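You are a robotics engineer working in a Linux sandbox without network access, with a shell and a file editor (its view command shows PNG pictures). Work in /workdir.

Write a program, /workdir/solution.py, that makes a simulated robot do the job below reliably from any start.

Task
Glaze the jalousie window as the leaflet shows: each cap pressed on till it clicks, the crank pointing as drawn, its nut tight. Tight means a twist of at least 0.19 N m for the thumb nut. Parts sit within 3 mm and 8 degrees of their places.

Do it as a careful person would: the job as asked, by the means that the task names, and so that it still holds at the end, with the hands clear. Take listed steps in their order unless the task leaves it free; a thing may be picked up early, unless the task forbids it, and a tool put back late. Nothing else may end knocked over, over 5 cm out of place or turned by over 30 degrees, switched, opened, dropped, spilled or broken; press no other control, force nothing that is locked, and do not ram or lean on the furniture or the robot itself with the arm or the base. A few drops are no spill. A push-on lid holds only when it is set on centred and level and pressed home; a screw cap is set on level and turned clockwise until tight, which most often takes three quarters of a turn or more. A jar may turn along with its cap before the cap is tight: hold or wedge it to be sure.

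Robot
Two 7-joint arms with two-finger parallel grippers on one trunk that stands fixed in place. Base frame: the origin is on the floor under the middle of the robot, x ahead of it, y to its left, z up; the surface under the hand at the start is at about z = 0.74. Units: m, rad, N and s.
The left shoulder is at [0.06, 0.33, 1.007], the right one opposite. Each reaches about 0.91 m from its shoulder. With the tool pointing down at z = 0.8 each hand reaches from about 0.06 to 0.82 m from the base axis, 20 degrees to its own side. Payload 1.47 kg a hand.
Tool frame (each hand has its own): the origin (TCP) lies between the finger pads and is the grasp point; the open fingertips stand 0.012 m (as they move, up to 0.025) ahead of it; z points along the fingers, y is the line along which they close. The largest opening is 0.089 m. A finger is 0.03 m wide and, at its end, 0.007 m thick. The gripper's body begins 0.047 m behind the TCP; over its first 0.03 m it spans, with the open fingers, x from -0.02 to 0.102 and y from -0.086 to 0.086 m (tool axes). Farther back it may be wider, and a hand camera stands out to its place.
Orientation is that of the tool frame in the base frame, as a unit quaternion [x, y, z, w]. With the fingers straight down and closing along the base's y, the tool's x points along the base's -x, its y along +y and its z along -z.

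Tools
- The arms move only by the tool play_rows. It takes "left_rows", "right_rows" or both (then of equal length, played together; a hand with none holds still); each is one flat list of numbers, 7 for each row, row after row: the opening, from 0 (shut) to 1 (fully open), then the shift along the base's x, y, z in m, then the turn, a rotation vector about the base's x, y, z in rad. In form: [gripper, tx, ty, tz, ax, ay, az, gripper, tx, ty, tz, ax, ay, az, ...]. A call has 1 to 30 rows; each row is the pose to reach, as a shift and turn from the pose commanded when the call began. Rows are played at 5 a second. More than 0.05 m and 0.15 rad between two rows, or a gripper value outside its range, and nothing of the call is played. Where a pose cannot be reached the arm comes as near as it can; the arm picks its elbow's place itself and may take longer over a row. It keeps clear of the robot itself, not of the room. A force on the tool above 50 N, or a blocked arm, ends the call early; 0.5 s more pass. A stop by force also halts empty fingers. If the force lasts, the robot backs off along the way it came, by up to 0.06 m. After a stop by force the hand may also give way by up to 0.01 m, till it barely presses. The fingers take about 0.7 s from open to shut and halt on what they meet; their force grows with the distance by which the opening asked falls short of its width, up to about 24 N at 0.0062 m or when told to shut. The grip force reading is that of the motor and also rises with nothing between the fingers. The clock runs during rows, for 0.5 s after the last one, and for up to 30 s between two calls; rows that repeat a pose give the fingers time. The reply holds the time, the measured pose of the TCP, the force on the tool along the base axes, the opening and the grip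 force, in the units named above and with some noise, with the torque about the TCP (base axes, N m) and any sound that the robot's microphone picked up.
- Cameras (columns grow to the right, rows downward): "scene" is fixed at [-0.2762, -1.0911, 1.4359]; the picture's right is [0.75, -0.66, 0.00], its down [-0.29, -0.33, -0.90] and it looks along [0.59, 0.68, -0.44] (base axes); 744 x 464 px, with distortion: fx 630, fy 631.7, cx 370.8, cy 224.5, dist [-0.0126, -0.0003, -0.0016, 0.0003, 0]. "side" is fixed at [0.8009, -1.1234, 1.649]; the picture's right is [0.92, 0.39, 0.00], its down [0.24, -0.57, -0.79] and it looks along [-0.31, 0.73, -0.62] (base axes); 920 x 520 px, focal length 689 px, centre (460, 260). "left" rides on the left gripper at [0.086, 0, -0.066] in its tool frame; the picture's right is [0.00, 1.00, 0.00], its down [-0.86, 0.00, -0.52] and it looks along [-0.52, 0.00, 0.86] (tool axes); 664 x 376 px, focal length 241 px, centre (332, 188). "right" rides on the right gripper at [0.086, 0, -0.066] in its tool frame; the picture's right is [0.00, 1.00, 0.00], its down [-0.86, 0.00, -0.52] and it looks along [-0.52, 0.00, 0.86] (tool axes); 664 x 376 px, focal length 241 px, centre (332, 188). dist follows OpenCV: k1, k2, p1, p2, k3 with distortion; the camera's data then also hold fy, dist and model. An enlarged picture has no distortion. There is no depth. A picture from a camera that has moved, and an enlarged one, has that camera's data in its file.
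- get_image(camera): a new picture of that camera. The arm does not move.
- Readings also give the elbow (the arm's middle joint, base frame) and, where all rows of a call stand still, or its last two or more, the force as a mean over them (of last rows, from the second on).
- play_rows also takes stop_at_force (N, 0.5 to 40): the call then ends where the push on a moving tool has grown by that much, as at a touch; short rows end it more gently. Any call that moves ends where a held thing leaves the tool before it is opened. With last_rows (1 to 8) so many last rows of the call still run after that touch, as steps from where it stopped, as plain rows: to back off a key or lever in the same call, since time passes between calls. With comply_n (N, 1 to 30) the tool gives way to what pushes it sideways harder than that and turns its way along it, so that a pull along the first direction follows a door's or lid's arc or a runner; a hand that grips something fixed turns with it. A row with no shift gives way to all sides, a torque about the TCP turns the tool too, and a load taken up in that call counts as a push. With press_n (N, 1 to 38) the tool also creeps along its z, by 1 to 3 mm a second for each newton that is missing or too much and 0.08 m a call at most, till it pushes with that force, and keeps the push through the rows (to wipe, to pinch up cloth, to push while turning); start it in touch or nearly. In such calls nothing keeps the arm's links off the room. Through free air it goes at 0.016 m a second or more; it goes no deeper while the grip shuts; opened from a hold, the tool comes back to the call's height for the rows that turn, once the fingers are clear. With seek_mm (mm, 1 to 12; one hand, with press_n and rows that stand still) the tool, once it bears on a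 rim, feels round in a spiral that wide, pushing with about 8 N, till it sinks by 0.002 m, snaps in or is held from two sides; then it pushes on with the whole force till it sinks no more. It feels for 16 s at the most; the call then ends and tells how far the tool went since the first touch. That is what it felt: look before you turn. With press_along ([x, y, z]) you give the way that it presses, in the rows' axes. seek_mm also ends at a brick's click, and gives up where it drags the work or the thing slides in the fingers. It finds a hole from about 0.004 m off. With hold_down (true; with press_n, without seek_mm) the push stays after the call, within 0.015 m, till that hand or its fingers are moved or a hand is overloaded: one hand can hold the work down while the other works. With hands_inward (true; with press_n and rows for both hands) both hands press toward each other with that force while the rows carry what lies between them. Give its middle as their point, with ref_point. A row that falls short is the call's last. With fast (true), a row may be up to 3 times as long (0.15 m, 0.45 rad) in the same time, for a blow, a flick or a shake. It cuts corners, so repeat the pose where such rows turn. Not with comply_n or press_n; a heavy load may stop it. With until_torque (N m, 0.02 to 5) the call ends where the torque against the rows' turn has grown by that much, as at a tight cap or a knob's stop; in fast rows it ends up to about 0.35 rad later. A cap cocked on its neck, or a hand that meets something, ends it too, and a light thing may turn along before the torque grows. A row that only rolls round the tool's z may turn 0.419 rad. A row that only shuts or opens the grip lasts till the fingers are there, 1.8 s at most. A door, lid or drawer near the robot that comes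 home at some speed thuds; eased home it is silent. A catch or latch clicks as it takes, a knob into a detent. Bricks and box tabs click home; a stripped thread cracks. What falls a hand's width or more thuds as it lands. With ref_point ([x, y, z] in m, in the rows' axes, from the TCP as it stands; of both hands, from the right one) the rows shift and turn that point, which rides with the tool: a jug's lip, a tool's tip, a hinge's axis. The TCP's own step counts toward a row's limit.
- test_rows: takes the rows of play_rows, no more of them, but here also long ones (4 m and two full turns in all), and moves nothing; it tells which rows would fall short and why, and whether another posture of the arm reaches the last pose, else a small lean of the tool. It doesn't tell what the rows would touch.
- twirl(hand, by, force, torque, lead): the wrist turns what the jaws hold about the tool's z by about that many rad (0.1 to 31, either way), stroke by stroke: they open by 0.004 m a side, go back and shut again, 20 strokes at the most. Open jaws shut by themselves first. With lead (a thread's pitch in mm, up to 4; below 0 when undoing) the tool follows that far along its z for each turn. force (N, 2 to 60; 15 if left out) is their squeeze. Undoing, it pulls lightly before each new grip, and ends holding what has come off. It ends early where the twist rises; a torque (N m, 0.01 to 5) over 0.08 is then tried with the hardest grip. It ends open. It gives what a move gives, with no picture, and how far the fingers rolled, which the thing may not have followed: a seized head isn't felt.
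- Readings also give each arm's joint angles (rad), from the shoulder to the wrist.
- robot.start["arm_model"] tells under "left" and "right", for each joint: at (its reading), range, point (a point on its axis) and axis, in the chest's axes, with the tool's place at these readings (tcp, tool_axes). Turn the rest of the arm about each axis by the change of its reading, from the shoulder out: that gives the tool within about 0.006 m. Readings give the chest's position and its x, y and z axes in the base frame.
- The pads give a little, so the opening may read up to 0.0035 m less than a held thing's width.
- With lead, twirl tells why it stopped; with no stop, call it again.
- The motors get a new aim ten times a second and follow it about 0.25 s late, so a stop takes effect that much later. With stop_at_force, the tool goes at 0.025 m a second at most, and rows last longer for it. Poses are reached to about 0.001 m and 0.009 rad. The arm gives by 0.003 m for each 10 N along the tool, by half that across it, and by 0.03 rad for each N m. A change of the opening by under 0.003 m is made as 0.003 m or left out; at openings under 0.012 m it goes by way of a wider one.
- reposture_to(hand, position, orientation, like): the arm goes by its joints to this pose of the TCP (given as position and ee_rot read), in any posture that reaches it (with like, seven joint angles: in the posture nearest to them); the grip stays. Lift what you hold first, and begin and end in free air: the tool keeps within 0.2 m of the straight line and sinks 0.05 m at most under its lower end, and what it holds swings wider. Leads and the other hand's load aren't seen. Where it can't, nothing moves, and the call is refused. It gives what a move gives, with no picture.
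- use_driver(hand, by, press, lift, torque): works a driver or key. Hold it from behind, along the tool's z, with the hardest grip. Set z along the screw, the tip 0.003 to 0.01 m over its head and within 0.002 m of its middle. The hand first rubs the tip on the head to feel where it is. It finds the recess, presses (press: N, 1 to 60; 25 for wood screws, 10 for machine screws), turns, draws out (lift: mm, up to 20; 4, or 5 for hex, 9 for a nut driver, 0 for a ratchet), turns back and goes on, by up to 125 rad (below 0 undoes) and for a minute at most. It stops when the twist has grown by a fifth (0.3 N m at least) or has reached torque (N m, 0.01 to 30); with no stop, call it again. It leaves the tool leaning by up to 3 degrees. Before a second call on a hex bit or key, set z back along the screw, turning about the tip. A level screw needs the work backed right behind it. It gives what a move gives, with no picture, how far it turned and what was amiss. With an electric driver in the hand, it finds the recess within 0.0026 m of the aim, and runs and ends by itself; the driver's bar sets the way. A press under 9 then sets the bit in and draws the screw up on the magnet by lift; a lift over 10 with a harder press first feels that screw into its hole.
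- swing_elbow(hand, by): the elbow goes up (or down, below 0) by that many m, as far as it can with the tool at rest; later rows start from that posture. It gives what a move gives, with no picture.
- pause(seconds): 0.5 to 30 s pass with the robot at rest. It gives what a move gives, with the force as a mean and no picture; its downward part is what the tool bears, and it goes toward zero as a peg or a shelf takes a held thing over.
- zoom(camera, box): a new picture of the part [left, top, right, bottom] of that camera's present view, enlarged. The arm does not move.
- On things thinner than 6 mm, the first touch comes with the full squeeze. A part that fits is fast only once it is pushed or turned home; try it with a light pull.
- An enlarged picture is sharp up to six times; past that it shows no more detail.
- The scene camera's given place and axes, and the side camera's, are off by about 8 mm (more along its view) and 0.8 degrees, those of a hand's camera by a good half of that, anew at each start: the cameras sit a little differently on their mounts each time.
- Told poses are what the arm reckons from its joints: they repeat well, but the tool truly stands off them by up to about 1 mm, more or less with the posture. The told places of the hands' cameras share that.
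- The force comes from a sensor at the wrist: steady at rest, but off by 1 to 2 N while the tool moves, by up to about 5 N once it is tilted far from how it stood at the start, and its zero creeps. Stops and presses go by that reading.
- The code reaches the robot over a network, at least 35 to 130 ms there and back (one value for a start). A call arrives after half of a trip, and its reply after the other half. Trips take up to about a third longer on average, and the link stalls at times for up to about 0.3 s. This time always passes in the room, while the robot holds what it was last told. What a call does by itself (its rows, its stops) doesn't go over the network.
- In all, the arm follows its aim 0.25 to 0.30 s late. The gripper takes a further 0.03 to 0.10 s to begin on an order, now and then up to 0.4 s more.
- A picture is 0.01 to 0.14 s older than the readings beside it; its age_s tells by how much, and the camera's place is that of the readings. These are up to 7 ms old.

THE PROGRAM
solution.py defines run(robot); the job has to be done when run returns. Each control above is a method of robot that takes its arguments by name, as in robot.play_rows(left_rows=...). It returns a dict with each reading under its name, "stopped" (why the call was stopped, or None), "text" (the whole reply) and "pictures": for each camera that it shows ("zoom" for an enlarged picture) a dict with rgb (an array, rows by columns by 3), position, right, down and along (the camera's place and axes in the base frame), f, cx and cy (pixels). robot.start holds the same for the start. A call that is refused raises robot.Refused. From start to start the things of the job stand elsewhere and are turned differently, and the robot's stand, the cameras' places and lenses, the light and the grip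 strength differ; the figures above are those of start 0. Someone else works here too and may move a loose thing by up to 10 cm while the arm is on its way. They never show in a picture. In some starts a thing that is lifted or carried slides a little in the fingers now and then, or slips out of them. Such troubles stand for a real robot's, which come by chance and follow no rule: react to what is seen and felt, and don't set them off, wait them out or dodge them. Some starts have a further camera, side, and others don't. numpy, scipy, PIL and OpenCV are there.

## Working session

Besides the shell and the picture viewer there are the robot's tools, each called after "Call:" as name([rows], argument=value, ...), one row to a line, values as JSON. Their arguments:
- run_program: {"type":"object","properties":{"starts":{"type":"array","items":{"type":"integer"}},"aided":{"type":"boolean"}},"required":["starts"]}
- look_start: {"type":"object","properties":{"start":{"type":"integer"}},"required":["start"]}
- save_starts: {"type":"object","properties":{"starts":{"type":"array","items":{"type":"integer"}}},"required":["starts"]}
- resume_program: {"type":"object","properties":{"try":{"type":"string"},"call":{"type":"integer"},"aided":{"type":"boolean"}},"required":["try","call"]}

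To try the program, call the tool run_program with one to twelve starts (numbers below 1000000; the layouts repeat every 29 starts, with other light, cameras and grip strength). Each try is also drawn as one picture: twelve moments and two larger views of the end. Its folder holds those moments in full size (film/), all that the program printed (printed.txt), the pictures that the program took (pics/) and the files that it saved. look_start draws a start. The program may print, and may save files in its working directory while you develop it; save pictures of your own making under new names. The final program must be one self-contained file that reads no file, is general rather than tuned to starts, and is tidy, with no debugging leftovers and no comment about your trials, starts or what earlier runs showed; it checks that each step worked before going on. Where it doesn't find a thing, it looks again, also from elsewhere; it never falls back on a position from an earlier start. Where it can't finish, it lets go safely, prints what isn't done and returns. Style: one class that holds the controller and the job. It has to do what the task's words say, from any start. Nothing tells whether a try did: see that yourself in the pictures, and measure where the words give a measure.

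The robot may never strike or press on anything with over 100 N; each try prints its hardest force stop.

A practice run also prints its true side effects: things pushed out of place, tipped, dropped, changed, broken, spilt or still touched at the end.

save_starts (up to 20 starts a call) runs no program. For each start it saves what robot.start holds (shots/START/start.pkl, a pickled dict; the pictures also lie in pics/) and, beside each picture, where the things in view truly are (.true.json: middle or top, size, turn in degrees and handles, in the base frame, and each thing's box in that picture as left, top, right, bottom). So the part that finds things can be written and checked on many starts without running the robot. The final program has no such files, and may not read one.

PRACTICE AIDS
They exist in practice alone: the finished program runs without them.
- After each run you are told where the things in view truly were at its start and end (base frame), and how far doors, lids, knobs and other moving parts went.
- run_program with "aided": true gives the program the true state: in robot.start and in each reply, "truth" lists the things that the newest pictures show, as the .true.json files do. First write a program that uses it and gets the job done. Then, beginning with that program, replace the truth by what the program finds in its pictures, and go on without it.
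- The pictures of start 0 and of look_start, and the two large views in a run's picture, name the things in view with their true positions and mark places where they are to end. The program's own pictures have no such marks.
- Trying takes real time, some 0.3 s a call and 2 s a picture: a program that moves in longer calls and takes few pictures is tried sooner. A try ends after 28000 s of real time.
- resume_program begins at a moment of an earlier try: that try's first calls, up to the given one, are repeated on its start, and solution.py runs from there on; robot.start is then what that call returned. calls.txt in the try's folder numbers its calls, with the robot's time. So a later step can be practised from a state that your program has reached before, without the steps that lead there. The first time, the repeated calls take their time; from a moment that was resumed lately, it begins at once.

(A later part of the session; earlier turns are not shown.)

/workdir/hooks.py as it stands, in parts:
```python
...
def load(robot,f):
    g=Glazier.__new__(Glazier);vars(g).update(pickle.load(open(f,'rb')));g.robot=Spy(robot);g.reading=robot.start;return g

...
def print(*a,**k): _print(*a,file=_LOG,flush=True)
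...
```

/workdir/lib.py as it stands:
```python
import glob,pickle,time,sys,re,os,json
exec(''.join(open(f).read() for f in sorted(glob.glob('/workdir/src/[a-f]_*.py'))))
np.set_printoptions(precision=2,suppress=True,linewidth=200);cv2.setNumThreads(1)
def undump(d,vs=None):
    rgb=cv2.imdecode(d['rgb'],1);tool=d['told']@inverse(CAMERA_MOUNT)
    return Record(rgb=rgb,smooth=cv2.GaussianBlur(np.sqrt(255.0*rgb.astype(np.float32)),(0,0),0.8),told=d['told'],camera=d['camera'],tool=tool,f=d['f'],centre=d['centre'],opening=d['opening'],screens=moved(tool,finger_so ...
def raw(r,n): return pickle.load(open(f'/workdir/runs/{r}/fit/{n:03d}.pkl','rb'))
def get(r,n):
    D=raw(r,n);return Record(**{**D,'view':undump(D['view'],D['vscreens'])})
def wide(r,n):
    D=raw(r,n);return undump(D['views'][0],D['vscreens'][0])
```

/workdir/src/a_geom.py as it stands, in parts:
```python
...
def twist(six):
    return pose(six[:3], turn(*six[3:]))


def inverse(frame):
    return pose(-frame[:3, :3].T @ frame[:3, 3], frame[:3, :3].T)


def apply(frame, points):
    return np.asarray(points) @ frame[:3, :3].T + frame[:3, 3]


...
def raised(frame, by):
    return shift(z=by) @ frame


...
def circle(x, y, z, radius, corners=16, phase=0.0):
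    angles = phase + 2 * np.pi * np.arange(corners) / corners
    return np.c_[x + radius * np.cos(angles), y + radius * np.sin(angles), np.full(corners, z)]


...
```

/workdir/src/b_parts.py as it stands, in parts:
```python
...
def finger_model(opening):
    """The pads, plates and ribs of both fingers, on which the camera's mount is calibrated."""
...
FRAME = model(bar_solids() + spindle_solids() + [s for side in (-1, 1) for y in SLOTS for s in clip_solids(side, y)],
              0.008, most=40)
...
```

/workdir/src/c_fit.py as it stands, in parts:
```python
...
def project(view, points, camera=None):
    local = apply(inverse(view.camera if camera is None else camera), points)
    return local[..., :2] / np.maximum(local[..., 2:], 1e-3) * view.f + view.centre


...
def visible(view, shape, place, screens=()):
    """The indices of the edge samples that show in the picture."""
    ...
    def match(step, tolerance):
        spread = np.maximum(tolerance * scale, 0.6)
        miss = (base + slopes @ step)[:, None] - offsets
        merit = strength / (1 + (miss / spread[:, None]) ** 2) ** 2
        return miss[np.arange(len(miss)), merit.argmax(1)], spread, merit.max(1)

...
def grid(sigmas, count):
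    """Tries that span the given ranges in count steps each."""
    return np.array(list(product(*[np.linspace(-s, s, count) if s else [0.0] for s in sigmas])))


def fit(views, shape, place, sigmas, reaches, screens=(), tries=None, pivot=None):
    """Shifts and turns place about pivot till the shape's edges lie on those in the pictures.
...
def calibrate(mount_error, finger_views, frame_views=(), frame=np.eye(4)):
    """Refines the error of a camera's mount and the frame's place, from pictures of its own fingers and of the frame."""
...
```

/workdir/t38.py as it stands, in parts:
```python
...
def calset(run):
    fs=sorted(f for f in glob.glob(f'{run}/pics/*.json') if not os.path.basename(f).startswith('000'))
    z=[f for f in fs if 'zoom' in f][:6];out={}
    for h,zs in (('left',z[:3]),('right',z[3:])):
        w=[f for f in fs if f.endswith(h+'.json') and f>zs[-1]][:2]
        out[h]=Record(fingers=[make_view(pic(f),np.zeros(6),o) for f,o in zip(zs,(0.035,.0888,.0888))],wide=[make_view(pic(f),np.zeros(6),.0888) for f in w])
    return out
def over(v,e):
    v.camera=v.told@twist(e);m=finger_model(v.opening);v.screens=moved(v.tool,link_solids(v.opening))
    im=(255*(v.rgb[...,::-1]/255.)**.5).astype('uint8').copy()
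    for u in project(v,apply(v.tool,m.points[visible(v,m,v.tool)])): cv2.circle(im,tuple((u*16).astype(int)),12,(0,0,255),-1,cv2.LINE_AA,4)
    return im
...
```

View /workdir/runs/049_start149/film.png

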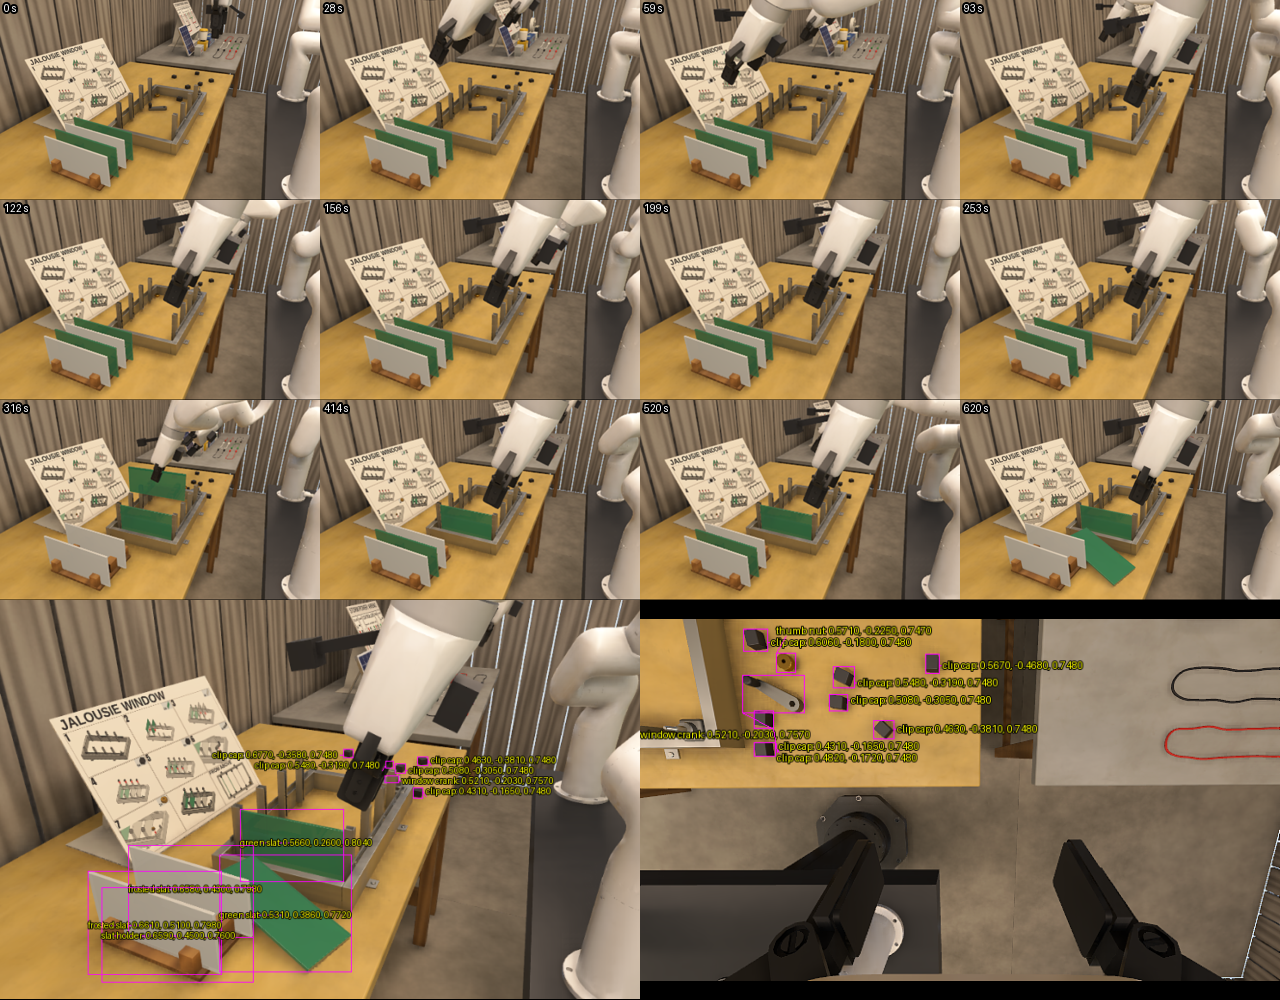

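```bash
cd /workdir && sed -n '/== slat_1/,$p' runs/049_start149/log.txt | grep -vE "find_holder|part#" | python3 -c "
import sys,re
best={}
for l in sys.stdin:
    m=re.match(r'\s+fit#(\d+) \[(\d+)\] side m(\S+)',l)
    if m:
        best.setdefault(m[2],[]).append((float(m[3]),l.rstrip()));continue
    for k,v in best.items(): print(max(v)[1])
    best={};print(l.rstrip()[:150])
" | awk 'NR<=14 || NR>=29' | head -70
```

```text
== slat_1: call 192 t=295 real=620
   fit#216 [197] take_slat m0.38 n74 d [-0.  -0.3 -0.   0.  -0.  -0.1]
   fit#217 [204] sight_frame m0.19 n878 d [-1.3 -3.  -0.5 -0.1  0.1  0. ]
   fit#218 [205] sight_frame m0.32 n835 d [-0.3  0.1 -1.5 -0.1 -0.1 -0.1]
   fit#229 [205] side m0.49 n120 d [  0.1  -1.  -10.8  -0.1   0.4  -0. ]
   fit#244 [207] sight_frame m0.32 n795 d [-0.2  0.1 -1.6 -0.  -0.  -0.1]
   fit#256 [207] side m0.46 n114 d [ 0.4 -0.  -0.7 -0.  -0.3 -0. ]
   [212] t=319.8 play_rows {'stop_at_force': 5} STOP stopped in row 6 (left hand): the force on the tool changed by as much as was asked; the commande
   [212] lower to 95.6 f5 -> 108.1 [  0.4  -0.  108.1   0.3  -0.2  -0.4] [0.3, 0.1, -1.6] STOP
slat 2: the slat does not go into the clips
   fit#270 [220] sight_frame m0.19 n876 d [-1.  -3.1 -0.3 -0.   0.1  0. ]
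   fit#271 [221] sight_frame m0.33 n831 d [-0.1  0.3 -1.6 -0.   0.  -0.1]
   fit#283 [221] side m0.52 n120 d [-0.1 -0.6  0.9  0.   0.2 -0. ]
   fit#297 [223] sight_frame m0.33 n788 d [-0.1  0.2 -1.6 -0.   0.  -0.1]
   fit#415 [274] sight_frame m0.25 n592 d [-1.1  1.2 -2.1 -0.1  0.1  0. ]
   fit#416 [279] sight_frame m0.37 n732 d [-0.4  0.2 -0.4  0.1  0.  -0.1]
   fit#418 [285] take_slat m0.37 n74 d [-0.  -0.8 -0.   0.   0.  -0.2]
   fit#419 [294] sight_frame m0.19 n874 d [-1.4 -2.8 -0.5 -0.1  0.1  0.1]
   fit#420 [295] sight_frame m0.32 n834 d [-0.2  0.1 -1.6 -0.   0.  -0.1]
   fit#432 [295] side m0.50 n119 d [ 0.2 -0.5 -2.9  0.   0.  -0. ]
   fit#446 [297] sight_frame m0.31 n793 d [-0.3  0.1 -1.1 -0.1 -0.1 -0.1]
   fit#459 [297] side m0.54 n114 d [ 0.4  0.  10.7  0.  -0.   0. ]
   [301] t=446.9 play_rows {'stop_at_force': 5} STOP stopped in row 7 (left hand): the force on the tool changed by as much as was asked; the commande
   [301] lower to 95.6 f5 -> 106.8 [ -0.9   0.1 106.8  -0.2   0.6   0.1] [-0.3, -0.4, -2.5] STOP
slat 2: the slat does not go into the clips
   fit#472 [309] sight_frame m0.19 n884 d [-1.4 -3.  -0.3 -0.1  0.1  0. ]
   fit#473 [310] sight_frame m0.32 n823 d [-0.4  0.4 -0.3 -0.1 -0.1 -0. ]
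   fit#484 [310] side m0.48 n120 d [  0.2  -0.3 -11.5   0.    0.2   0. ]
   fit#499 [312] sight_frame m0.32 n790 d [-0.1  0.2 -1.6 -0.   0.1 -0.1]
   fit#511 [312] side m0.50 n112 d [-0.9  0.2  0.6  0.  -0.2  0. ]
   [317] t=466.2 play_rows {'stop_at_force': 5} STOP stopped in row 7 (left hand): the force on the tool changed by as much as was asked; the commande
   [317] lower to 95.6 f5 -> 107.2 [ -1.1   0.3 107.2   0.    0.5   0.3] [-0.3, 0.3, -2.2] STOP
slat 2: the slat does not go into the clips
   fit#525 [325] sight_frame m0.19 n879 d [-1.3 -3.  -0.3 -0.1  0.1  0. ]
   fit#526 [326] sight_frame m0.32 n836 d [-0.3  0.3 -1.3 -0.  -0.  -0.1]
   fit#537 [326] side m0.50 n120 d [  0.4  -0.3 -12.    0.1   0.3   0. ]
   fit#552 [328] sight_frame m0.32 n794 d [-0.3  0.3 -1.4 -0.   0.  -0.1]
   fit#564 [328] side m0.52 n114 d [ 0.  -0.  -0.3  0.  -0.   0. ]
   [331] t=483.5 play_rows {'stop_at_force': 5} STOP stopped in row 6 (left hand): the force on the tool changed by as much as was asked; the commande
   [331] lower to 95.6 f5 -> 108.2 [  0.3   0.4 108.2  -0.   -0.1  -0. ] [0.1, -0.3, -0.7] STOP
slat 2: the slat does not go into the clips
   [337] t=497.8 play_rows {'stop_at_force': 4} STOP stopped in row 28 (left hand): the force on the tool changed by as much as was asked; the command
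   fit#606 [348] sight_frame m0.31 n982 d [ 0.5 -0.3  0.9 -0.  -0.1 -0.1]
   fit#615 [359] sight_frame m0.37 n688 d [-0.6  1.2 -1.1 -0.  -0.  -0.1]
   fit#618 [366] take_slat m0.39 n74 d [-0.  -0.2 -0.   0.  -0.  -0.4]
   fit#619 [375] sight_frame m0.19 n879 d [-1.6 -2.8 -0.4 -0.1  0.1  0.1]
   fit#620 [376] sight_frame m0.31 n833 d [-0.2  0.1 -1.1 -0.1 -0.1 -0.1]
   fit#635 [376] side m0.47 n116 d [-0.5 -0.  -1.3  0.   0.5  0. ]
   fit#646 [378] sight_frame m0.31 n790 d [-0.1  0.1 -1.  -0.1 -0.1 -0.1]
   fit#658 [378] side m0.42 n117 d [-0.2  0.1  0.1  0.1 -0.2  0. ]
   [384] t=572.3 play_rows {'stop_at_force': 10} STOP stopped in row 14 (left hand): the force on the tool changed by as much as was asked; the comman
   [384] lower to 8.0 f10 -> 42.1 [ 2.5  0.1 42.1  0.  -0.3  0. ] [3.1, -0.4, -0.7] STOP
   [385] t=573.6 play_rows {'stop_at_force': 5} STOP stopped in row 4 (left hand): the force on the tool changed by as much as was asked; the commande
   [385] lower to -6.0 f5 -> 41.9 [ 1.8  0.  41.9  0.2 -0.2 -0.1] [2.5, 0.1, -0.5] STOP
   fit#672 [386] sight_frame m0.30 n583 d [-0.  -0.1 -0.7 -0.  -0.1 -0.1]
   fit#673 [386] side m0.18 n76 d [ 1.2 -0.1 -6.7 -0.   0.1  0. ]
   [387] t=575.8 play_rows {'stop_at_force': 10} STOP stopped in row 6 (left hand): the force on the tool changed by as much as was asked; the command
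   [387] lower to -6.0 f10 -> 47.4 [ 3.3 -0.2 47.4  0.2 -0.6 -0.2] [2.5, -0.1, -0.9] STOP
   fit#678 [388] sight_frame m0.31 n592 d [-0.1 -0.2 -0.5 -0.1 -0.1 -0.1]
   fit#680 [388] side m0.21 n87 d [ 0.7 -0.  -1.8 -0.  -1.3  0. ]
   [389] t=578.1 play_rows {'stop_at_force': 15} STOP stopped in row 7 (left hand): the force on the tool changed by as much as was asked; the command
   [389] lower to -6.0 f15 -> 45.5 [ 4.7  0.1 45.5  0.1 -1.6 -0.4] [2.3, -0.2, -0.1] STOP
   fit#684 [390] sight_frame m0.30 n589 d [ 0.  -0.1 -0.8 -0.  -0.  -0.1]
   fit#685 [390] side m0.17 n77 d [ -0.1  -0.1 -10.   -0.    1.8  -0. ]
slat 2: the slat does not go down its slot
   fit#690 [398] sight_frame m0.21 n922 d [-1.9 -1.1 -2.9 -0.2  0.1 -0. ]
   fit#691 [399] sight_frame m0.32 n836 d [-0.   0.1 -1.5  0.   0.1 -0.1]
   fit#706 [399] side m0.27 n125 d [ 1.8 -0.  -6.4 -0.   0.7 -0. ]
   fit#717 [401] sight_frame m0.31 n794 d [-0.1  0.  -1.1 -0.  -0.  -0.1]
   fit#729 [401] side m0.29 n122 d [ 3.2 -0.1 -9.4 -0.   0.4 -0. ]
```

```bash
cd /workdir && sed -n '/== slat_1/,$p' runs/049_start149/log.txt | grep -vE "find_holder|part#| side " | tail -22 | cut -c1-170; grep -E "sight_frame" runs/049_start149/log.txt | sed -n 12,22p; cat > t49.py <<'E'
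exec(open('lib.py').read())
r,n=sys.argv[1],int(sys.argv[2])
D=raw(r,n);v=undump(D['views'][0],D['vscreens'][0]);S=2.6
im=cv2.resize((255*(v.rgb[...,::-1]/255.)**.8).astype('uint8'),None,fx=S,fy=S,interpolation=cv2.INTER_CUBIC)
for P,c in((D['place'],(255,0,0)),(D['found'],(0,0,255))):
    for u in project(v,apply(P,FRAME.points[visible(v,FRAME,P,D['screens'])])): cv2.circle(im,tuple((((u+.5)*S-.5)*16).astype(int)),14,c,-1,cv2.LINE_AA,4)
cv2.imwrite('v/a.png',im[100:850,300:1500])
E
rm -f v/a.png; python3 t49.py 049_start149 217
```

```text
   [389] lower to -6.0 f15 -> 45.5 [ 4.7  0.1 45.5  0.1 -1.6 -0.4] [2.3, -0.2, -0.1] STOP
   fit#684 [390] sight_frame m0.30 n589 d [ 0.  -0.1 -0.8 -0.  -0.  -0.1]
slat 2: the slat does not go down its slot
   fit#690 [398] sight_frame m0.21 n922 d [-1.9 -1.1 -2.9 -0.2  0.1 -0. ]
   fit#691 [399] sight_frame m0.32 n836 d [-0.   0.1 -1.5  0.   0.1 -0.1]
   fit#717 [401] sight_frame m0.31 n794 d [-0.1  0.  -1.1 -0.  -0.  -0.1]
   [407] t=602.2 play_rows {'stop_at_force': 10} STOP stopped in row 16 (left hand): the force on the tool changed by as much as was asked; the commanded pose now lies on
   [407] lower to 8.0 f10 -> 34.3 [ 5.6 -0.9 34.3 -0.3 -0.6 -0.2] [0.0, 0.1, -2.3] STOP
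   [408] t=603.7 play_rows {'stop_at_force': 5} STOP stopped in row 5 (left hand): the force on the tool changed by as much as was asked; the commanded pose now lies on t
   [408] lower to -6.0 f5 -> 34.1 [ 5.1 -1.8 34.1 -0.6 -0.4 -0.4] [1.2, -0.5, -1.6] STOP
   fit#743 [409] sight_frame m0.31 n578 d [-0.1 -0.  -0.5 -0.1 -0.1 -0.1]
   [410] t=605.8 play_rows {'stop_at_force': 10} STOP stopped in row 6 (left hand): the force on the tool changed by as much as was asked; the commanded pose now lies on 
   [410] lower to -6.0 f10 -> 47.7 [ 4.5 -1.6 47.7 -0.5 -0.2 -0.2] [0.3, -0.2, -1.6] STOP
   fit#749 [411] sight_frame m0.30 n598 d [-0.2 -0.1 -0.4 -0.1 -0.1 -0.1]
   [412] t=608.2 play_rows {'stop_at_force': 15} STOP stopped in row 7 (left hand): the force on the tool changed by as much as was asked; the commanded pose now lies on 
   [412] lower to -6.0 f15 -> 47.4 [ 2.9 -0.5 47.5  0.  -0.  -0.2] [0.6, -0.4, -1.6] STOP
   fit#755 [413] sight_frame m0.30 n600 d [-0.1 -0.  -0.5 -0.  -0.1 -0.1]
slat 2: the slat does not go down its slot
== slat_2: call 413 t=608 real=1026
   [418] t=617.1 play_rows {'fast': False} STOP stopped in row 6 (left hand): the held thing left the tool; the commanded pose is now the measured one ['heard: thud']
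clearing the hands: the slat slipped from the fingers
Not done: slat 2, slat 3, slat 4, far cap 1, far cap 2, far cap 3, far cap 4, near cap 1, near cap 2, near cap 3, near cap 4, the crank, the thumb nut
   fit#156 [179] sight_frame m0.35 n810 d [-0.2  0.2  0.2  0.  -0.1 -0. ]
   fit#182 [181] sight_frame m0.35 n791 d [-0.1  0.3  0.1  0.  -0.2 -0. ]
   fit#208 [189] sight_frame m0.30 n501 d [-0.   0.1 -0.5 -0.  -0.1 -0.1]
   fit#214 [192] sight_frame m0.30 n520 d [-0.   0.2 -0.7 -0.  -0.1 -0.1]
   fit#217 [204] sight_frame m0.19 n878 d [-1.3 -3.  -0.5 -0.1  0.1  0. ]
   fit#218 [205] sight_frame m0.32 n835 d [-0.3  0.1 -1.5 -0.1 -0.1 -0.1]
   fit#244 [207] sight_frame m0.32 n795 d [-0.2  0.1 -1.6 -0.  -0.  -0.1]
   fit#270 [220] sight_frame m0.19 n876 d [-1.  -3.1 -0.3 -0.   0.1  0. ]
   fit#271 [221] sight_frame m0.33 n831 d [-0.1  0.3 -1.6 -0.   0.  -0.1]
   fit#297 [223] sight_frame m0.33 n788 d [-0.1  0.2 -1.6 -0.   0.  -0.1]
   fit#323 [234] sight_frame m0.19 n876 d [-1.3 -3.2 -0.5 -0.   0.   0. ]
```

View /workdir/v/a.png

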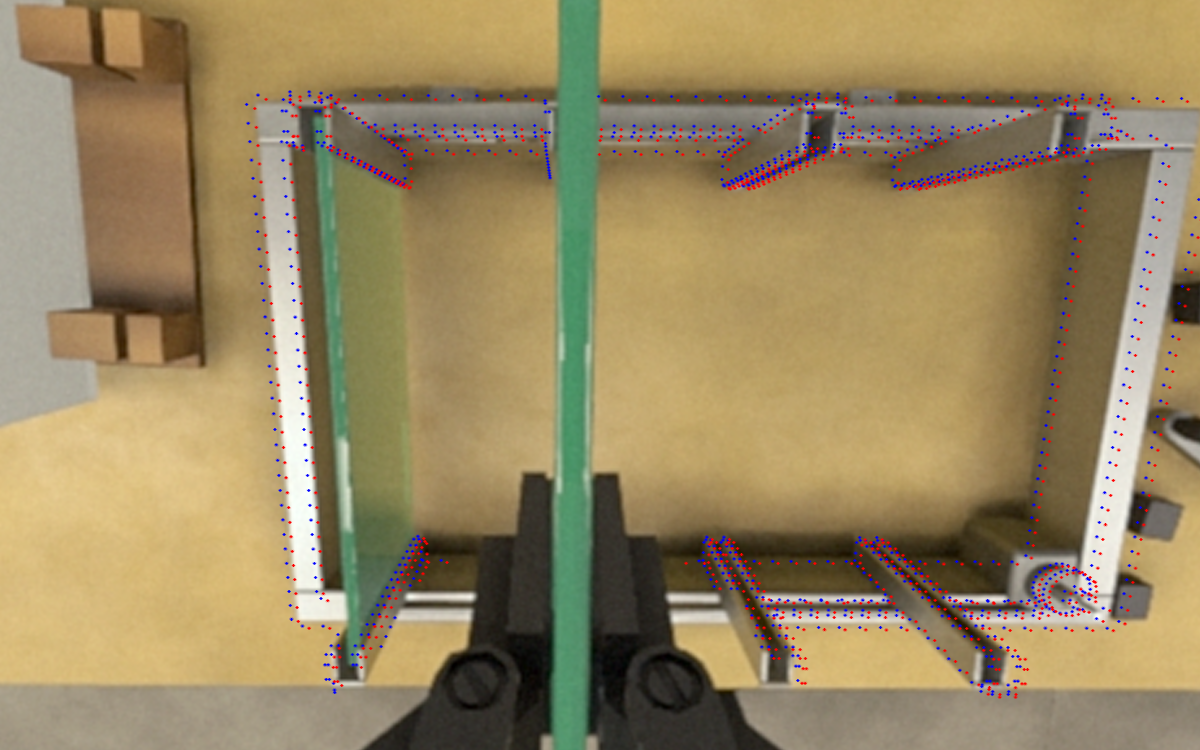

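```bash
cd /workdir && grep -E "find_window" runs/049_start149/log.txt; sed -n '/== clearing/,/== slat_1/p' runs/049_start149/log.txt | grep -E "sight_frame|take_slat|lower" | cut -c1-130; cat t39.py | head -30; cat > t50.py <<'E'
exec(open('lib.py').read())
for d in sorted(glob.glob('runs/04[489]_start*')):
    try: G=pickle.load(open(f'{d}/clearing_the_frame.pkl','rb'))
    except Exception: continue
    L=open(f'{d}/log.txt').read()
    ns=[int(m) for m in re.findall(r'fit#(\d+) \[\d+\] sight_frame',L)]
    out=[]
    for n in ns:
        D=raw(d[5:],n);V=D['views'][0]
        if 0.003<V['opening']<0.009 and len(out)<3:
            v=undump(V,D['vscreens'][0]);P=D['pivot']
            f=max((fit([v],FRAME,raised(D['place'],z),[0.003, 0.003, 0.005, 0.004, 0.004, 0.004], (0.006, 0.003, 0.0015),D['screens'],grid([0.003, 0.003, 0.002, 0, 0, 0], 5),raised(P,z)) for z in (0,-.005,.005,-.01,.01)),key=lambda f:f.merit)
            T=inverse(P)@f.place@inverse(D['place'])@P;out.append(f"m{f.merit:.2f} {(T[:3,3]*1e3).round(1)}")
    print(d[5:],(G['mount_error']['left']*1e3).round(1),round(G['table']*1e3,1),*out)
E
export OMP_NUM_THREADS=1 OPENBLAS_NUM_THREADS=1; python3 t50.py | cut -c1-170 | tail -24
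```

```text
   fit#1 [27] find_window m0.25 n1081 d [ 0.1 -4.  -8.4 -0.   0.  -0. ]
   fit#2 [32] find_window m0.33 n1039 d [ 1.3  0.4 -1.1  0.  -0.   0.2]
   fit#154 [170] take_slat m0.34 n74 d [-0.  0. -0.  0.  0.  0.]
   fit#155 [178] sight_frame m0.24 n956 d [-1.1 -1.2 -1.3 -0.1  0.  -0.2]
   fit#156 [179] sight_frame m0.35 n810 d [-0.2  0.2  0.2  0.  -0.1 -0. ]
   fit#182 [181] sight_frame m0.35 n791 d [-0.1  0.3  0.1  0.  -0.2 -0. ]
   [188] lower to -6.0 f5 -> 4.2 [-0.   0.5  4.2  0.   0.1  0. ] [-0.4, 0.5, -2.7] STOP
   fit#208 [189] sight_frame m0.30 n501 d [-0.   0.1 -0.5 -0.  -0.1 -0.1]
   fit#214 [192] sight_frame m0.30 n520 d [-0.   0.2 -0.7 -0.  -0.1 -0.1]
exec(open('/workdir/t38.py').read().split("if __name__==")[0])
cv2.setNumThreads(1)
runs=[d for d in sorted(glob.glob('runs/0[34][0-9]_*')) if os.path.exists(d+'/clearing_the_frame.pkl')][int(sys.argv[1])::2]
for d in runs:
    out=[]
    for h,c in calset(d).items():
        t=time.time();R=sorted((calibrate(g,c.fingers) for g in grid([0.004,0.006,0.011,0,0,0],3)),key=lambda r:-r.merit)
        same=[np.linalg.norm((r.mount_error-R[0].mount_error)[:3])<.002 for r in R]
        out.append(f"{h[0]} {(R[0].mount_error[:3]*1e3).round(1)} m{R[0].merit:.2f} n{sum(same)} next {max([r.merit for r,s in zip(R,same) if not s],default=0):.2f} {time.time()-t:.0f}s")
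    print(d[5:],*out,flush=True)
048_start100 [-2.3  1.5 -8.  -4.   4.3 -2.4] 739.4 m0.28 [ 1.3 -0.  -0.9] m0.29 [ 0.8  0.  -0.5] m0.25 [ 0.5  0.5 -0.2]
048_start101 [ 6.4  2.7  8.8  6.2  6.6 -0.5] 739.7 m0.33 [ 0.8  1.  -1.3] m0.35 [ 0.5  1.2 -0.6] m0.32 [ 0.7  1.5 -1.3]
048_start118 [ 2.1 -5.1  2.5  2.9 -0.9  4.1] 739.7 m0.32 [-0.5  0.8 -0.4] m0.33 [-0.7  0.9  0.1] m0.30 [-0.6  0.9 -0.8]
048_start119 [ -0.9  -3.2 -11.5   4.2   8.    7.4] 739.0 m0.28 [ 0.5  0.6 -7. ] m0.31 [ 0.1  1.  -6.3] m0.29 [ 0.4  1.1 -7.5]
048_start120 [ 2.7 -0.8 -6.3  8.9  4.  -4. ] 739.6 m0.32 [ 1.   0.4 -0.5] m0.32 [1.  0.3 0. ] m0.31 [ 1.   0.3 -1.5]
048_start122 [-4.5  3.9  5.9  1.4  4.9 -2.7] 739.5 m0.41 [-0.9  1.6 -0.3] m0.41 [-0.7  1.9 -0.5] m0.38 [-1.   2.  -1.1]
048_start126 [-0.6  0.4 -4.5  3.8 -1.4  2.1] 739.8 m0.32 [-0.4  0.1 -1.5] m0.32 [-0.3  0.1 -1.7] m0.32 [-0.5 -0.  -1.6]
048_start127 [-4.5  3.8  1.9  1.3 -3.9  5.3] 739.6 m0.29 [ 0.1  0.3 -0.2] m0.30 [0.  0.6 0.1] m0.27 [ 0.6  0.3 -1.1]
048_start128 [-0.7  0.8  6.2  0.5  5.6 -2.5] 738.9 m0.24 [ 1.4 -1.4 -0.5] m0.23 [ 0.9 -1.2 -0. ] m0.24 [ 1.4 -1.6 -1.4]
048_start129 [-1.5  5.3 -0.5 -4.4  4.1  1. ] 739.3 m0.22 [ 2.5 -1.7 -0.1] m0.22 [ 1.8 -2.1 -0.2] m0.21 [ 1.3 -1.5  2.5]
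048_start130 [ 1.7 -1.4  2.1 -1.  -3.6  1. ] 738.9 m0.38 [-0.1  1.7  1.2] m0.39 [-0.   1.8  1.3] m0.36 [0.  1.4 0.2]
048_start99 [ 3.7 -2.  -4.9 -2.5  6.   4.4] 738.5 m0.38 [ 2.1  1.7 -0.3] m0.38 [2.  1.3 0.7] m0.34 [1.9 1.1 0.2]
049_start116 [-3.7 -3.3 -4.4 -2.9  2.9  0.7] 739.5 m0.37 [ 0.8  0.3 -1.1] m0.37 [ 0.7  0.2 -0.7] m0.34 [ 1.1  0.4 -1.9]
049_start117 [ 3.  -2.7 -3.3  8.5 -5.5 -5.2] 739.4
049_start121 [-3.2 -3.3 -4.3 -2.5 -2.2  7.5] 739.2 m0.40 [1.6 0.1 0.3] m0.40 [1.4 0.2 0.7] m0.35 [ 1.1  0.2 -0.3]
049_start123 [ 4.1 -0.1 -6.6  4.8 -5.1 -3.3] 739.5 m0.21 [-0.6 -1.7 -1.6] m0.22 [-0.7 -2.  -0.6] m0.22 [-0.5 -1.8 -2.1]
049_start124 [-1.4  4.5 -9.   0.2 -0.3  1.2] 740.0 m0.35 [-0.3 -0.7 -0.9] m0.38 [-0.5 -0.9 -0.2] m0.34 [-0.5 -0.8 -1.3]
049_start125 [ -1.5  -0.4 -11.6  -7.7  -4.2   1.8] 739.9 m0.27 [-1.7 -0.8 -8.2] m0.28 [-1.7 -1.6 -7.6] m0.27 [-2.  -1.4 -7.7]
049_start147 [-1.1 -4.7  4.2 13.7 -1.6 -6.6] 739.5 m0.35 [ 1.2 -0.3  0.6] m0.36 [ 1.1 -0.5  1. ] m0.33 [ 1.2 -0.3  0. ]
049_start148 [ 3.2  1.3 -6.8  3.8  4.5  5.1] 739.7 m0.24 [-0.2  0.6 -1.1] m0.24 [-0.1  0.4 -0.5] m0.22 [-0.1  0.7 -2.2]
049_start149 [ -2.   -1.5 -11.1   1.9   3.9  -7.8] 739.1 m0.26 [-1.2 -0.6 -7.4] m0.26 [-1.5 -0.4 -7.2] m0.26 [-1.4 -0.5 -7. ]
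049_start151 [ 2.8 -4.4  2.2  4.7 -2.1 -4.8] 739.6 m0.29 [-1.  -1.7 -0.6] m0.28 [-0.9 -2.   0.2] m0.26 [-0.7 -1.8 -1. ]
049_start155 [-0.2 -3.5 -2.6 -1.3 -3.2  7.2] 739.3 m0.35 [ 0.1  0.1 -0.2] m0.35 [ 0.1  0.5 -0.1] m0.31 [ 0.1  0.7 -1.4]
049_start156 [ 2.6 -1.3 -1.8 -1.8 -1.1  3.1] 739.5 m0.34 [ 0.4  1.  -0.4] m0.36 [-0.1  1.2 -0.1] m0.34 [ 0.2  1.2 -1.5]
```

```bash
cd /workdir && sed -n '1,/if __name__/p' t38.py | cut -c1-200; cat > t51.py <<'E'
exec(open('/workdir/t38.py').read().split("if __name__==")[0])
for d in sys.argv[1:]:
    c=calset('runs/'+d)['left']
    R=sorted((calibrate(g+[0,0,z,0,0,0],c.fingers) for z in (-.022,-.011,0,.011) for g in grid([0.004,0.006,0,0,0,0],3)),key=lambda r:-r.merit)
    seen=[]
    for r in R:
        if all(np.linalg.norm((r.mount_error-s.mount_error)[:3])>.0015 for s in seen): seen.append(r)
    print(d,*[f'\n   m{r.merit:.2f} {(r.mount_error*1e3).round(1)}' for r in seen[:4]])
E
export OMP_NUM_THREADS=1 OPENBLAS_NUM_THREADS=1; (python3 t51.py 049_start149 048_start119 & python3 t51.py 049_start125 049_start124; wait)
```

```text
exec(open('/workdir/t11.py').read().split("if __name__")[0])
import json,os
def pic(f):
    d=json.load(open(f));d['rgb']=cv2.imread(f[:-4]+'png')[...,::-1].copy();return d
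def calset(run):
    fs=sorted(f for f in glob.glob(f'{run}/pics/*.json') if not os.path.basename(f).startswith('000'))
    z=[f for f in fs if 'zoom' in f][:6];out={}
    for h,zs in (('left',z[:3]),('right',z[3:])):
        w=[f for f in fs if f.endswith(h+'.json') and f>zs[-1]][:2]
        out[h]=Record(fingers=[make_view(pic(f),np.zeros(6),o) for f,o in zip(zs,(0.035,.0888,.0888))],wide=[make_view(pic(f),np.zeros(6),.0888) for f in w])
    return out
def over(v,e):
    v.camera=v.told@twist(e);m=finger_model(v.opening);v.screens=moved(v.tool,link_solids(v.opening))
    im=(255*(v.rgb[...,::-1]/255.)**.5).astype('uint8').copy()
    for u in project(v,apply(v.tool,m.points[visible(v,m,v.tool)])): cv2.circle(im,tuple((u*16).astype(int)),12,(0,0,255),-1,cv2.LINE_AA,4)
    return im
if __name__=='__main__':
049_start149 
   m0.41 [ -2.3  -1.8 -10.9  -0.3   5.5  -8.9] 
   m0.28 [-2.1 -4.9 -5.7 -0.9  4.1 -9.2] 
   m0.27 [ -1.8   0.1 -14.    0.5   2.   -7.3] 
   m0.22 [-2.  -8.3  0.1 -0.3  3.6 -8.2]
048_start119 
   m0.38 [ -1.1  -3.9 -10.9  -3.    9.2   5.3] 
   m0.28 [ -1.   -2.3 -13.8  -4.3   7.5   5.4] 
   m0.25 [ -1.1  -0.4 -16.9  -3.4   8.3   4.6] 
   m0.22 [-0.5 -9.2 -1.8 -2.4  2.5  3.9]
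049_start125 
   m0.41 [ -1.3  -0.1 -11.7  -5.7  -5.2   1.6] 
   m0.37 [ -1.5  -1.  -10.3  -6.8  -3.9   1.5] 
   m0.26 [-1.8 -5.1 -3.2 -5.9 -1.2  1.4] 
   m0.21 [-1.8 -7.8  1.4 -4.5 -1.4  1.2]
049_start124 
   m0.58 [-1.4  4.4 -8.9 -0.1 -0.4  1. ] 
   m0.39 [-1.3  1.  -3.5 -2.  -1.   1.2] 
   m0.34 [-1.3 -1.1  0.1 -2.1 -1.2  1.2] 
   m0.30 [-1.2 -2.8  2.9 -2.3 -1.5  0.8]
```

```bash
cd /workdir && cat > t52.py <<'E'
exec(open('/workdir/t38.py').read().split("if __name__==")[0])
c=calset('runs/049_start149')['left']
e=np.array([-2.3,-1.8,-10.9,-.3,5.5,-8.9])*1e-3
ims=[over(v,e) for v in c.fingers]
c=calset('runs/049_start125')['left']
ims+=[over(v,np.array([-1.3,-.1,-11.7,-5.7,-5.2,1.6])*1e-3) for v in c.fingers]
print([i.shape for i in ims])
cv2.imwrite('v/a.png',np.vstack([np.hstack([ims[0],ims[1]]),np.hstack([ims[3],ims[4]])]))
E
rm -f v/a.png; python3 t52.py
```

```text
[(376, 664, 3), (376, 664, 3), (376, 664, 3), (376, 664, 3), (376, 664, 3), (376, 664, 3)]
```

View /workdir/v/a.png

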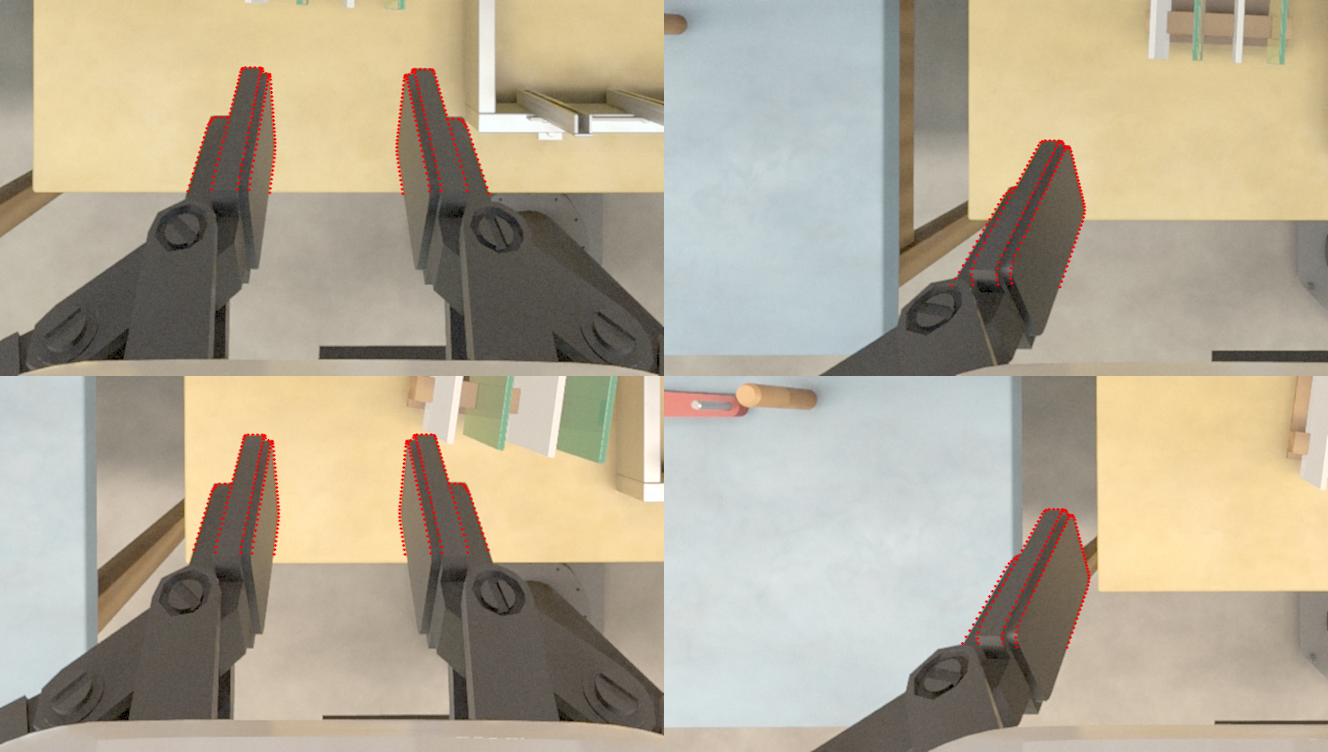

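```bash
cd /workdir && grep -l dist runs/*/pics/00[1-9]_left.json runs/*/pics/01*_right.json | head; cat runs/049_start149/pics/000_left.json; echo; cat runs/049_start149/pics/004_left.json; echo; cat runs/049_start149/pics/008_zoom.json; echo; for d in runs/04[489]_*; do python3 -c "
import json,sys;d='$d';print(d[9:],*[json.load(open(f'{d}/pics/000_{h}.json'))['f'] for h in('left','right')],end=' | ')"; done
```

```text
{"position": [0.2856, 0.1313, 1.1967], "right": [0.0005, 1.0, 0.0004], "down": [0.856, -0.0006, 0.5171], "along": [0.5171, 0.0001, -0.856], "f": 241.4, "cx": 332.0, "cy": 188.0, "age_s": 0.051}
{"position": [0.5491, 0.4495, 1.2025], "right": [-0.0058, -1.0, 0.0014], "down": [-1.0, 0.0058, 0.0033], "along": [-0.0034, -0.0014, -1.0], "f": 241.4, "cx": 332.0, "cy": 188.0, "age_s": 0.026}
{"position": [0.5489, 0.4492, 1.2024], "right": [-0.0061, -1.0, 0.001], "down": [-1.0, 0.0061, 0.0033], "along": [-0.0034, -0.001, -1.0], "f": 477.7, "cx": 332.0, "cy": 4.0, "age_s": 0.024}
start87 241.4 241.4 | start88 241.4 241.4 | start89 241.4 241.4 | start90 241.4 241.4 | start91 241.4 241.4 | start92 241.4 241.4 | start93 241.4 241.4 | start94 241.4 241.4 | start95 241.4 241.4 | start96 241.4 241.4 | start97 241.4 241.4 | start98 241.4 241.4 | start100 241.4 241.4 | start101 241.4 241.4 | start118 241.4 241.4 | start119 241.4 241.4 | start120 241.4 241.4 | start122 241.4 241.4 | start126 241.4 241.4 | start127 241.4 241.4 | start128 241.4 241.4 | start129 241.4 241.4 | start130 241.4 241.4 | start99 241.4 241.4 | start116 241.4 241.4 | start117 241.4 241.4 | start121 241.4 241.4 | start123 241.4 241.4 | start124 241.4 241.4 | start125 241.4 241.4 | start147 241.4 241.4 | start148 241.4 241.4 | start149 241.4 241.4 | start151 241.4 241.4 | start155 241.4 241.4 | start156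 241.4 241.4 | 
```

```bash
cd /workdir && cat > t53.py <<'E'
exec(open('/workdir/t38.py').read().split("if __name__==")[0])
np.set_printoptions(precision=1,suppress=True,linewidth=200)
for d in sorted(glob.glob('runs/04[489]_start*'))[int(sys.argv[1])::2]:
    G=pickle.load(open(f'{d}/clearing_the_frame.pkl','rb'))
    for h,c in calset(d).items():
        r=calibrate(G['mount_error'][h],c.fingers)
        out=[]
        for v in c.wide:
            v.camera=v.told@twist(r.mount_error)
            f=max((fit([v],FRAME,raised(G['frame'],z),[0.01, 0.01, 0.01, 0.01, 0.01, 0.03], (0.014, 0.006, 0.003),tries=grid([0.008, 0.008, 0.004, 0, 0, 0], 5)) for z in(0,-.008,.008)),key=lambda f:f.merit)
            out.append(f'm{f.merit:.2f} z{(f.place[2,3]-.74)*1e3:5.1f}')
        print(f'{r.mount_error[2]*1e3:5.1f}',d[9:],h,f'm{r.merit:.2f}',*out,flush=True)
E
export OMP_NUM_THREADS=1 OPENBLAS_NUM_THREADS=1; (python3 t53.py 0 > t53_0.out & python3 t53.py 1 > t53_1.out; wait); cat t53_?.out | sort -n | awk 'NR<=18 || NR%5==0 || NR>66'
```

```text
-12.1 start117 right m0.59 m0.41 z -2.1 m0.39 z -0.7
-11.9 start128 right m0.57 m0.36 z -1.8 m0.36 z -1.6
-11.7 start125 left m0.41 m0.28 z-10.2 m0.27 z -9.6
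-11.1 start125 right m0.44 m0.25 z  0.4 m0.31 z -0.8
-10.9 start119 left m0.38 m0.29 z -9.5 m0.29 z -9.1
-10.9 start149 left m0.41 m0.27 z -9.6 m0.27 z -9.4
-10.1 start89 right m0.45 m0.45 z -1.9 m0.36 z -1.6
 -8.9 start118 right m0.51 m0.44 z  0.4 m0.39 z -0.6
 -8.9 start124 left m0.58 m0.43 z -2.3 m0.37 z -2.0
 -8.9 start88 left m0.34 m0.25 z -2.0 m0.21 z -2.4
 -8.4 start97 right m0.52 m0.31 z  0.9 m0.35 z -0.1
 -8.1 start100 left m0.45 m0.30 z -1.5 m0.29 z -1.7
 -8.1 start121 right m0.43 m0.36 z -1.0 m0.37 z -1.4
 -7.3 start130 right m0.48 m0.27 z -0.4 m0.33 z -2.3
 -7.2 start123 left m0.41 m0.29 z  0.2 m0.24 z -1.8
 -6.7 start148 left m0.41 m0.25 z -1.8 m0.25 z -2.6
 -5.6 start119 right m0.43 m0.36 z -1.9 m0.39 z -1.9
 -5.6 start149 right m0.45 m0.34 z -2.5 m0.35 z -1.6
 -5.5 start120 left m0.41 m0.34 z -2.2 m0.33 z -2.0
 -4.0 start126 left m0.41 m0.32 z -3.2 m0.32 z -3.3
 -2.6 start155 left m0.46 m0.32 z -2.3 m0.36 z -2.2
 -2.2 start88 right m0.45 m0.29 z -0.5 m0.23 z  1.4
 -0.9 start129 left m0.35 m0.23 z -0.8 m0.22 z -1.4
  0.6 start155 right m0.50 m0.25 z  0.2 m0.32 z -1.1
  1.6 start130 left m0.44 m0.38 z  3.2 m0.40 z  0.5
  1.9 start151 left m0.40 m0.28 z -1.3 m0.29 z -1.2
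  4.3 start93 left m0.53 m0.31 z -0.5 m0.33 z -1.1
  5.9 start128 left m0.40 m0.23 z -2.3 m0.23 z -3.2
  7.5 start101 right m0.50 m0.31 z  0.5 m0.34 z -0.7
  7.6 start89 left m0.54 m0.41 z -1.4 m0.36 z -1.2
  8.0 start101 left m0.57 m0.39 z -0.8 m0.35 z -1.4
  8.4 start91 left m0.52 m0.40 z -1.7 m0.40 z -1.8
  9.3 start124 right m0.52 m0.34 z -0.7 m0.34 z -0.2
 11.8 start91 right m0.48 m0.31 z -1.1 m0.34 z -0.8
```

```bash
cd /workdir && cat > t52.py <<'E'
exec(open('/workdir/t38.py').read().split("if __name__==")[0])
np.set_printoptions(precision=1,suppress=True,linewidth=200)
ims=[]
for d in ('049_start149','049_start125','048_start119','049_start124'):
    G=pickle.load(open(f'runs/{d}/clearing_the_frame.pkl','rb'))
    c=calset('runs/'+d)['left'];e=calibrate(G['mount_error']['left'],c.fingers).mount_error
    R=max((calibrate(e+[0,0,z,0,0,0],c.wide) for z in (0,-.004,-.008,.004)),key=lambda r:r.merit);print(d,e*1e3,'wide',R.mount_error*1e3,round(R.merit,2))
    v=c.wide[1];v.camera=v.told@twist(e);m=finger_model(v.opening);S=2
    im=cv2.resize((255*(v.rgb[...,::-1]/255.)**.6).astype('uint8'),None,fx=S,fy=S,interpolation=cv2.INTER_CUBIC)
    for M,P in((m,v.tool),(FRAME,G['frame'])):
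        for u in project(v,apply(P,M.points[visible(v,M,P)])): cv2.circle(im,tuple((((u+.5)*S-.5)*16).astype(int)),10,(0,0,255),-1,cv2.LINE_AA,4)
    ims.append(im)
cv2.imwrite('v/a.png',ims[0])
E
rm -f v/a.png; python3 t52.py
```

```text
049_start149 [ -2.2  -1.8 -10.9  -0.3   5.3  -8.8] wide [ -2.1  -1.7 -10.8   1.    5.2  -8.1] 0.33
049_start125 [ -1.4  -0.1 -11.7  -5.7  -5.2   1.7] wide [ -1.7   0.1 -11.7  -2.5  -2.7   0.5] 0.41
048_start119 [ -1.1  -3.9 -10.9  -2.9   9.1   5.3] wide [ -1.2  -3.3 -11.1   4.1   9.4   4.4] 0.4
049_start124 [-1.4  4.4 -8.9 -0.1 -0.4  1. ] wide [-1.5  4.2 -8.8 -1.4  0.4  1.2] 0.53
```

View /workdir/v/a.png

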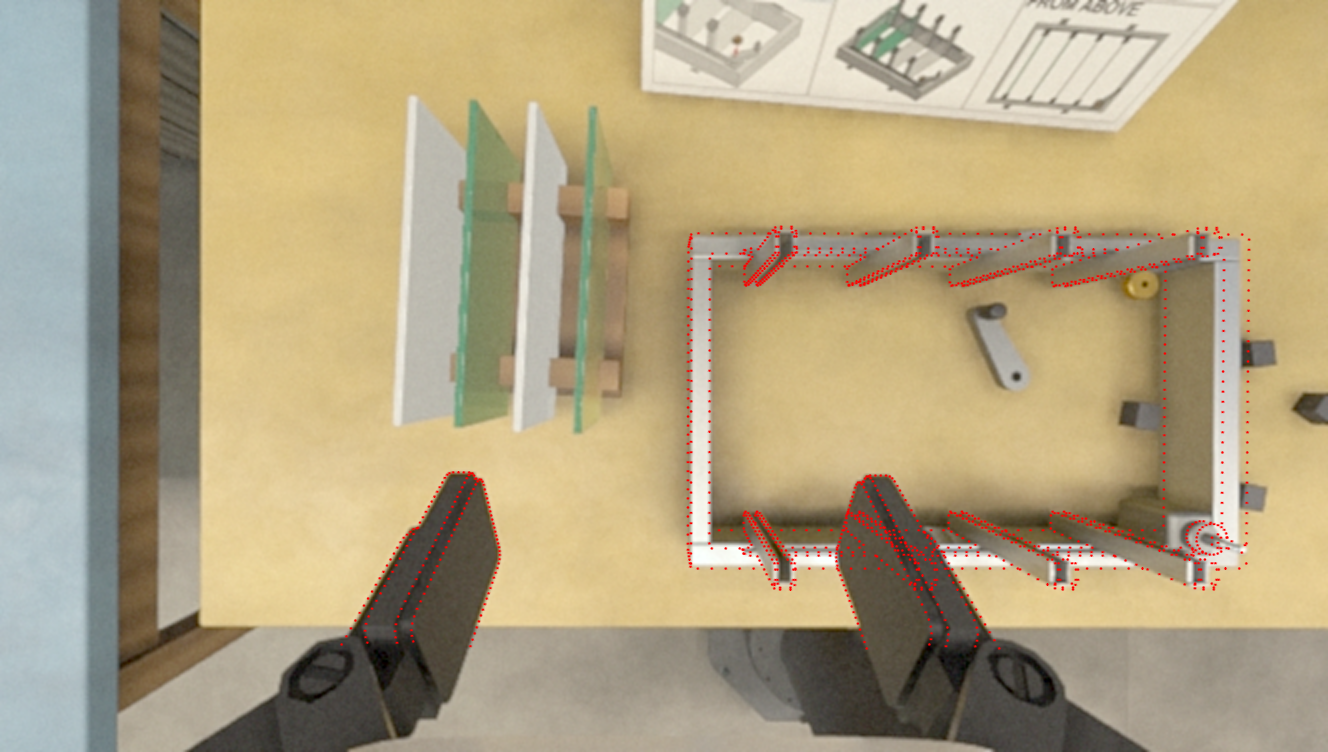

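Call:
save_starts(starts=[149,125,119,117,124,126])

```text
shots/149: start.pkl, pics/000_scene.true.json, pics/000_right.true.json, pics/000_left.true.json, pics/000_side.true.json
shots/125: start.pkl, pics/000_scene.true.json, pics/000_right.true.json, pics/000_left.true.json, pics/000_side.true.json
shots/119: start.pkl, pics/000_scene.true.json, pics/000_right.true.json, pics/000_left.true.json, pics/000_side.true.json
shots/117: start.pkl, pics/000_scene.true.json, pics/000_right.true.json, pics/000_left.true.json, pics/000_side.true.json
shots/124: start.pkl, pics/000_scene.true.json, pics/000_right.true.json, pics/000_left.true.json, pics/000_side.true.json
shots/126: start.pkl, pics/000_scene.true.json, pics/000_right.true.json, pics/000_left.true.json, pics/000_side.true.json
```

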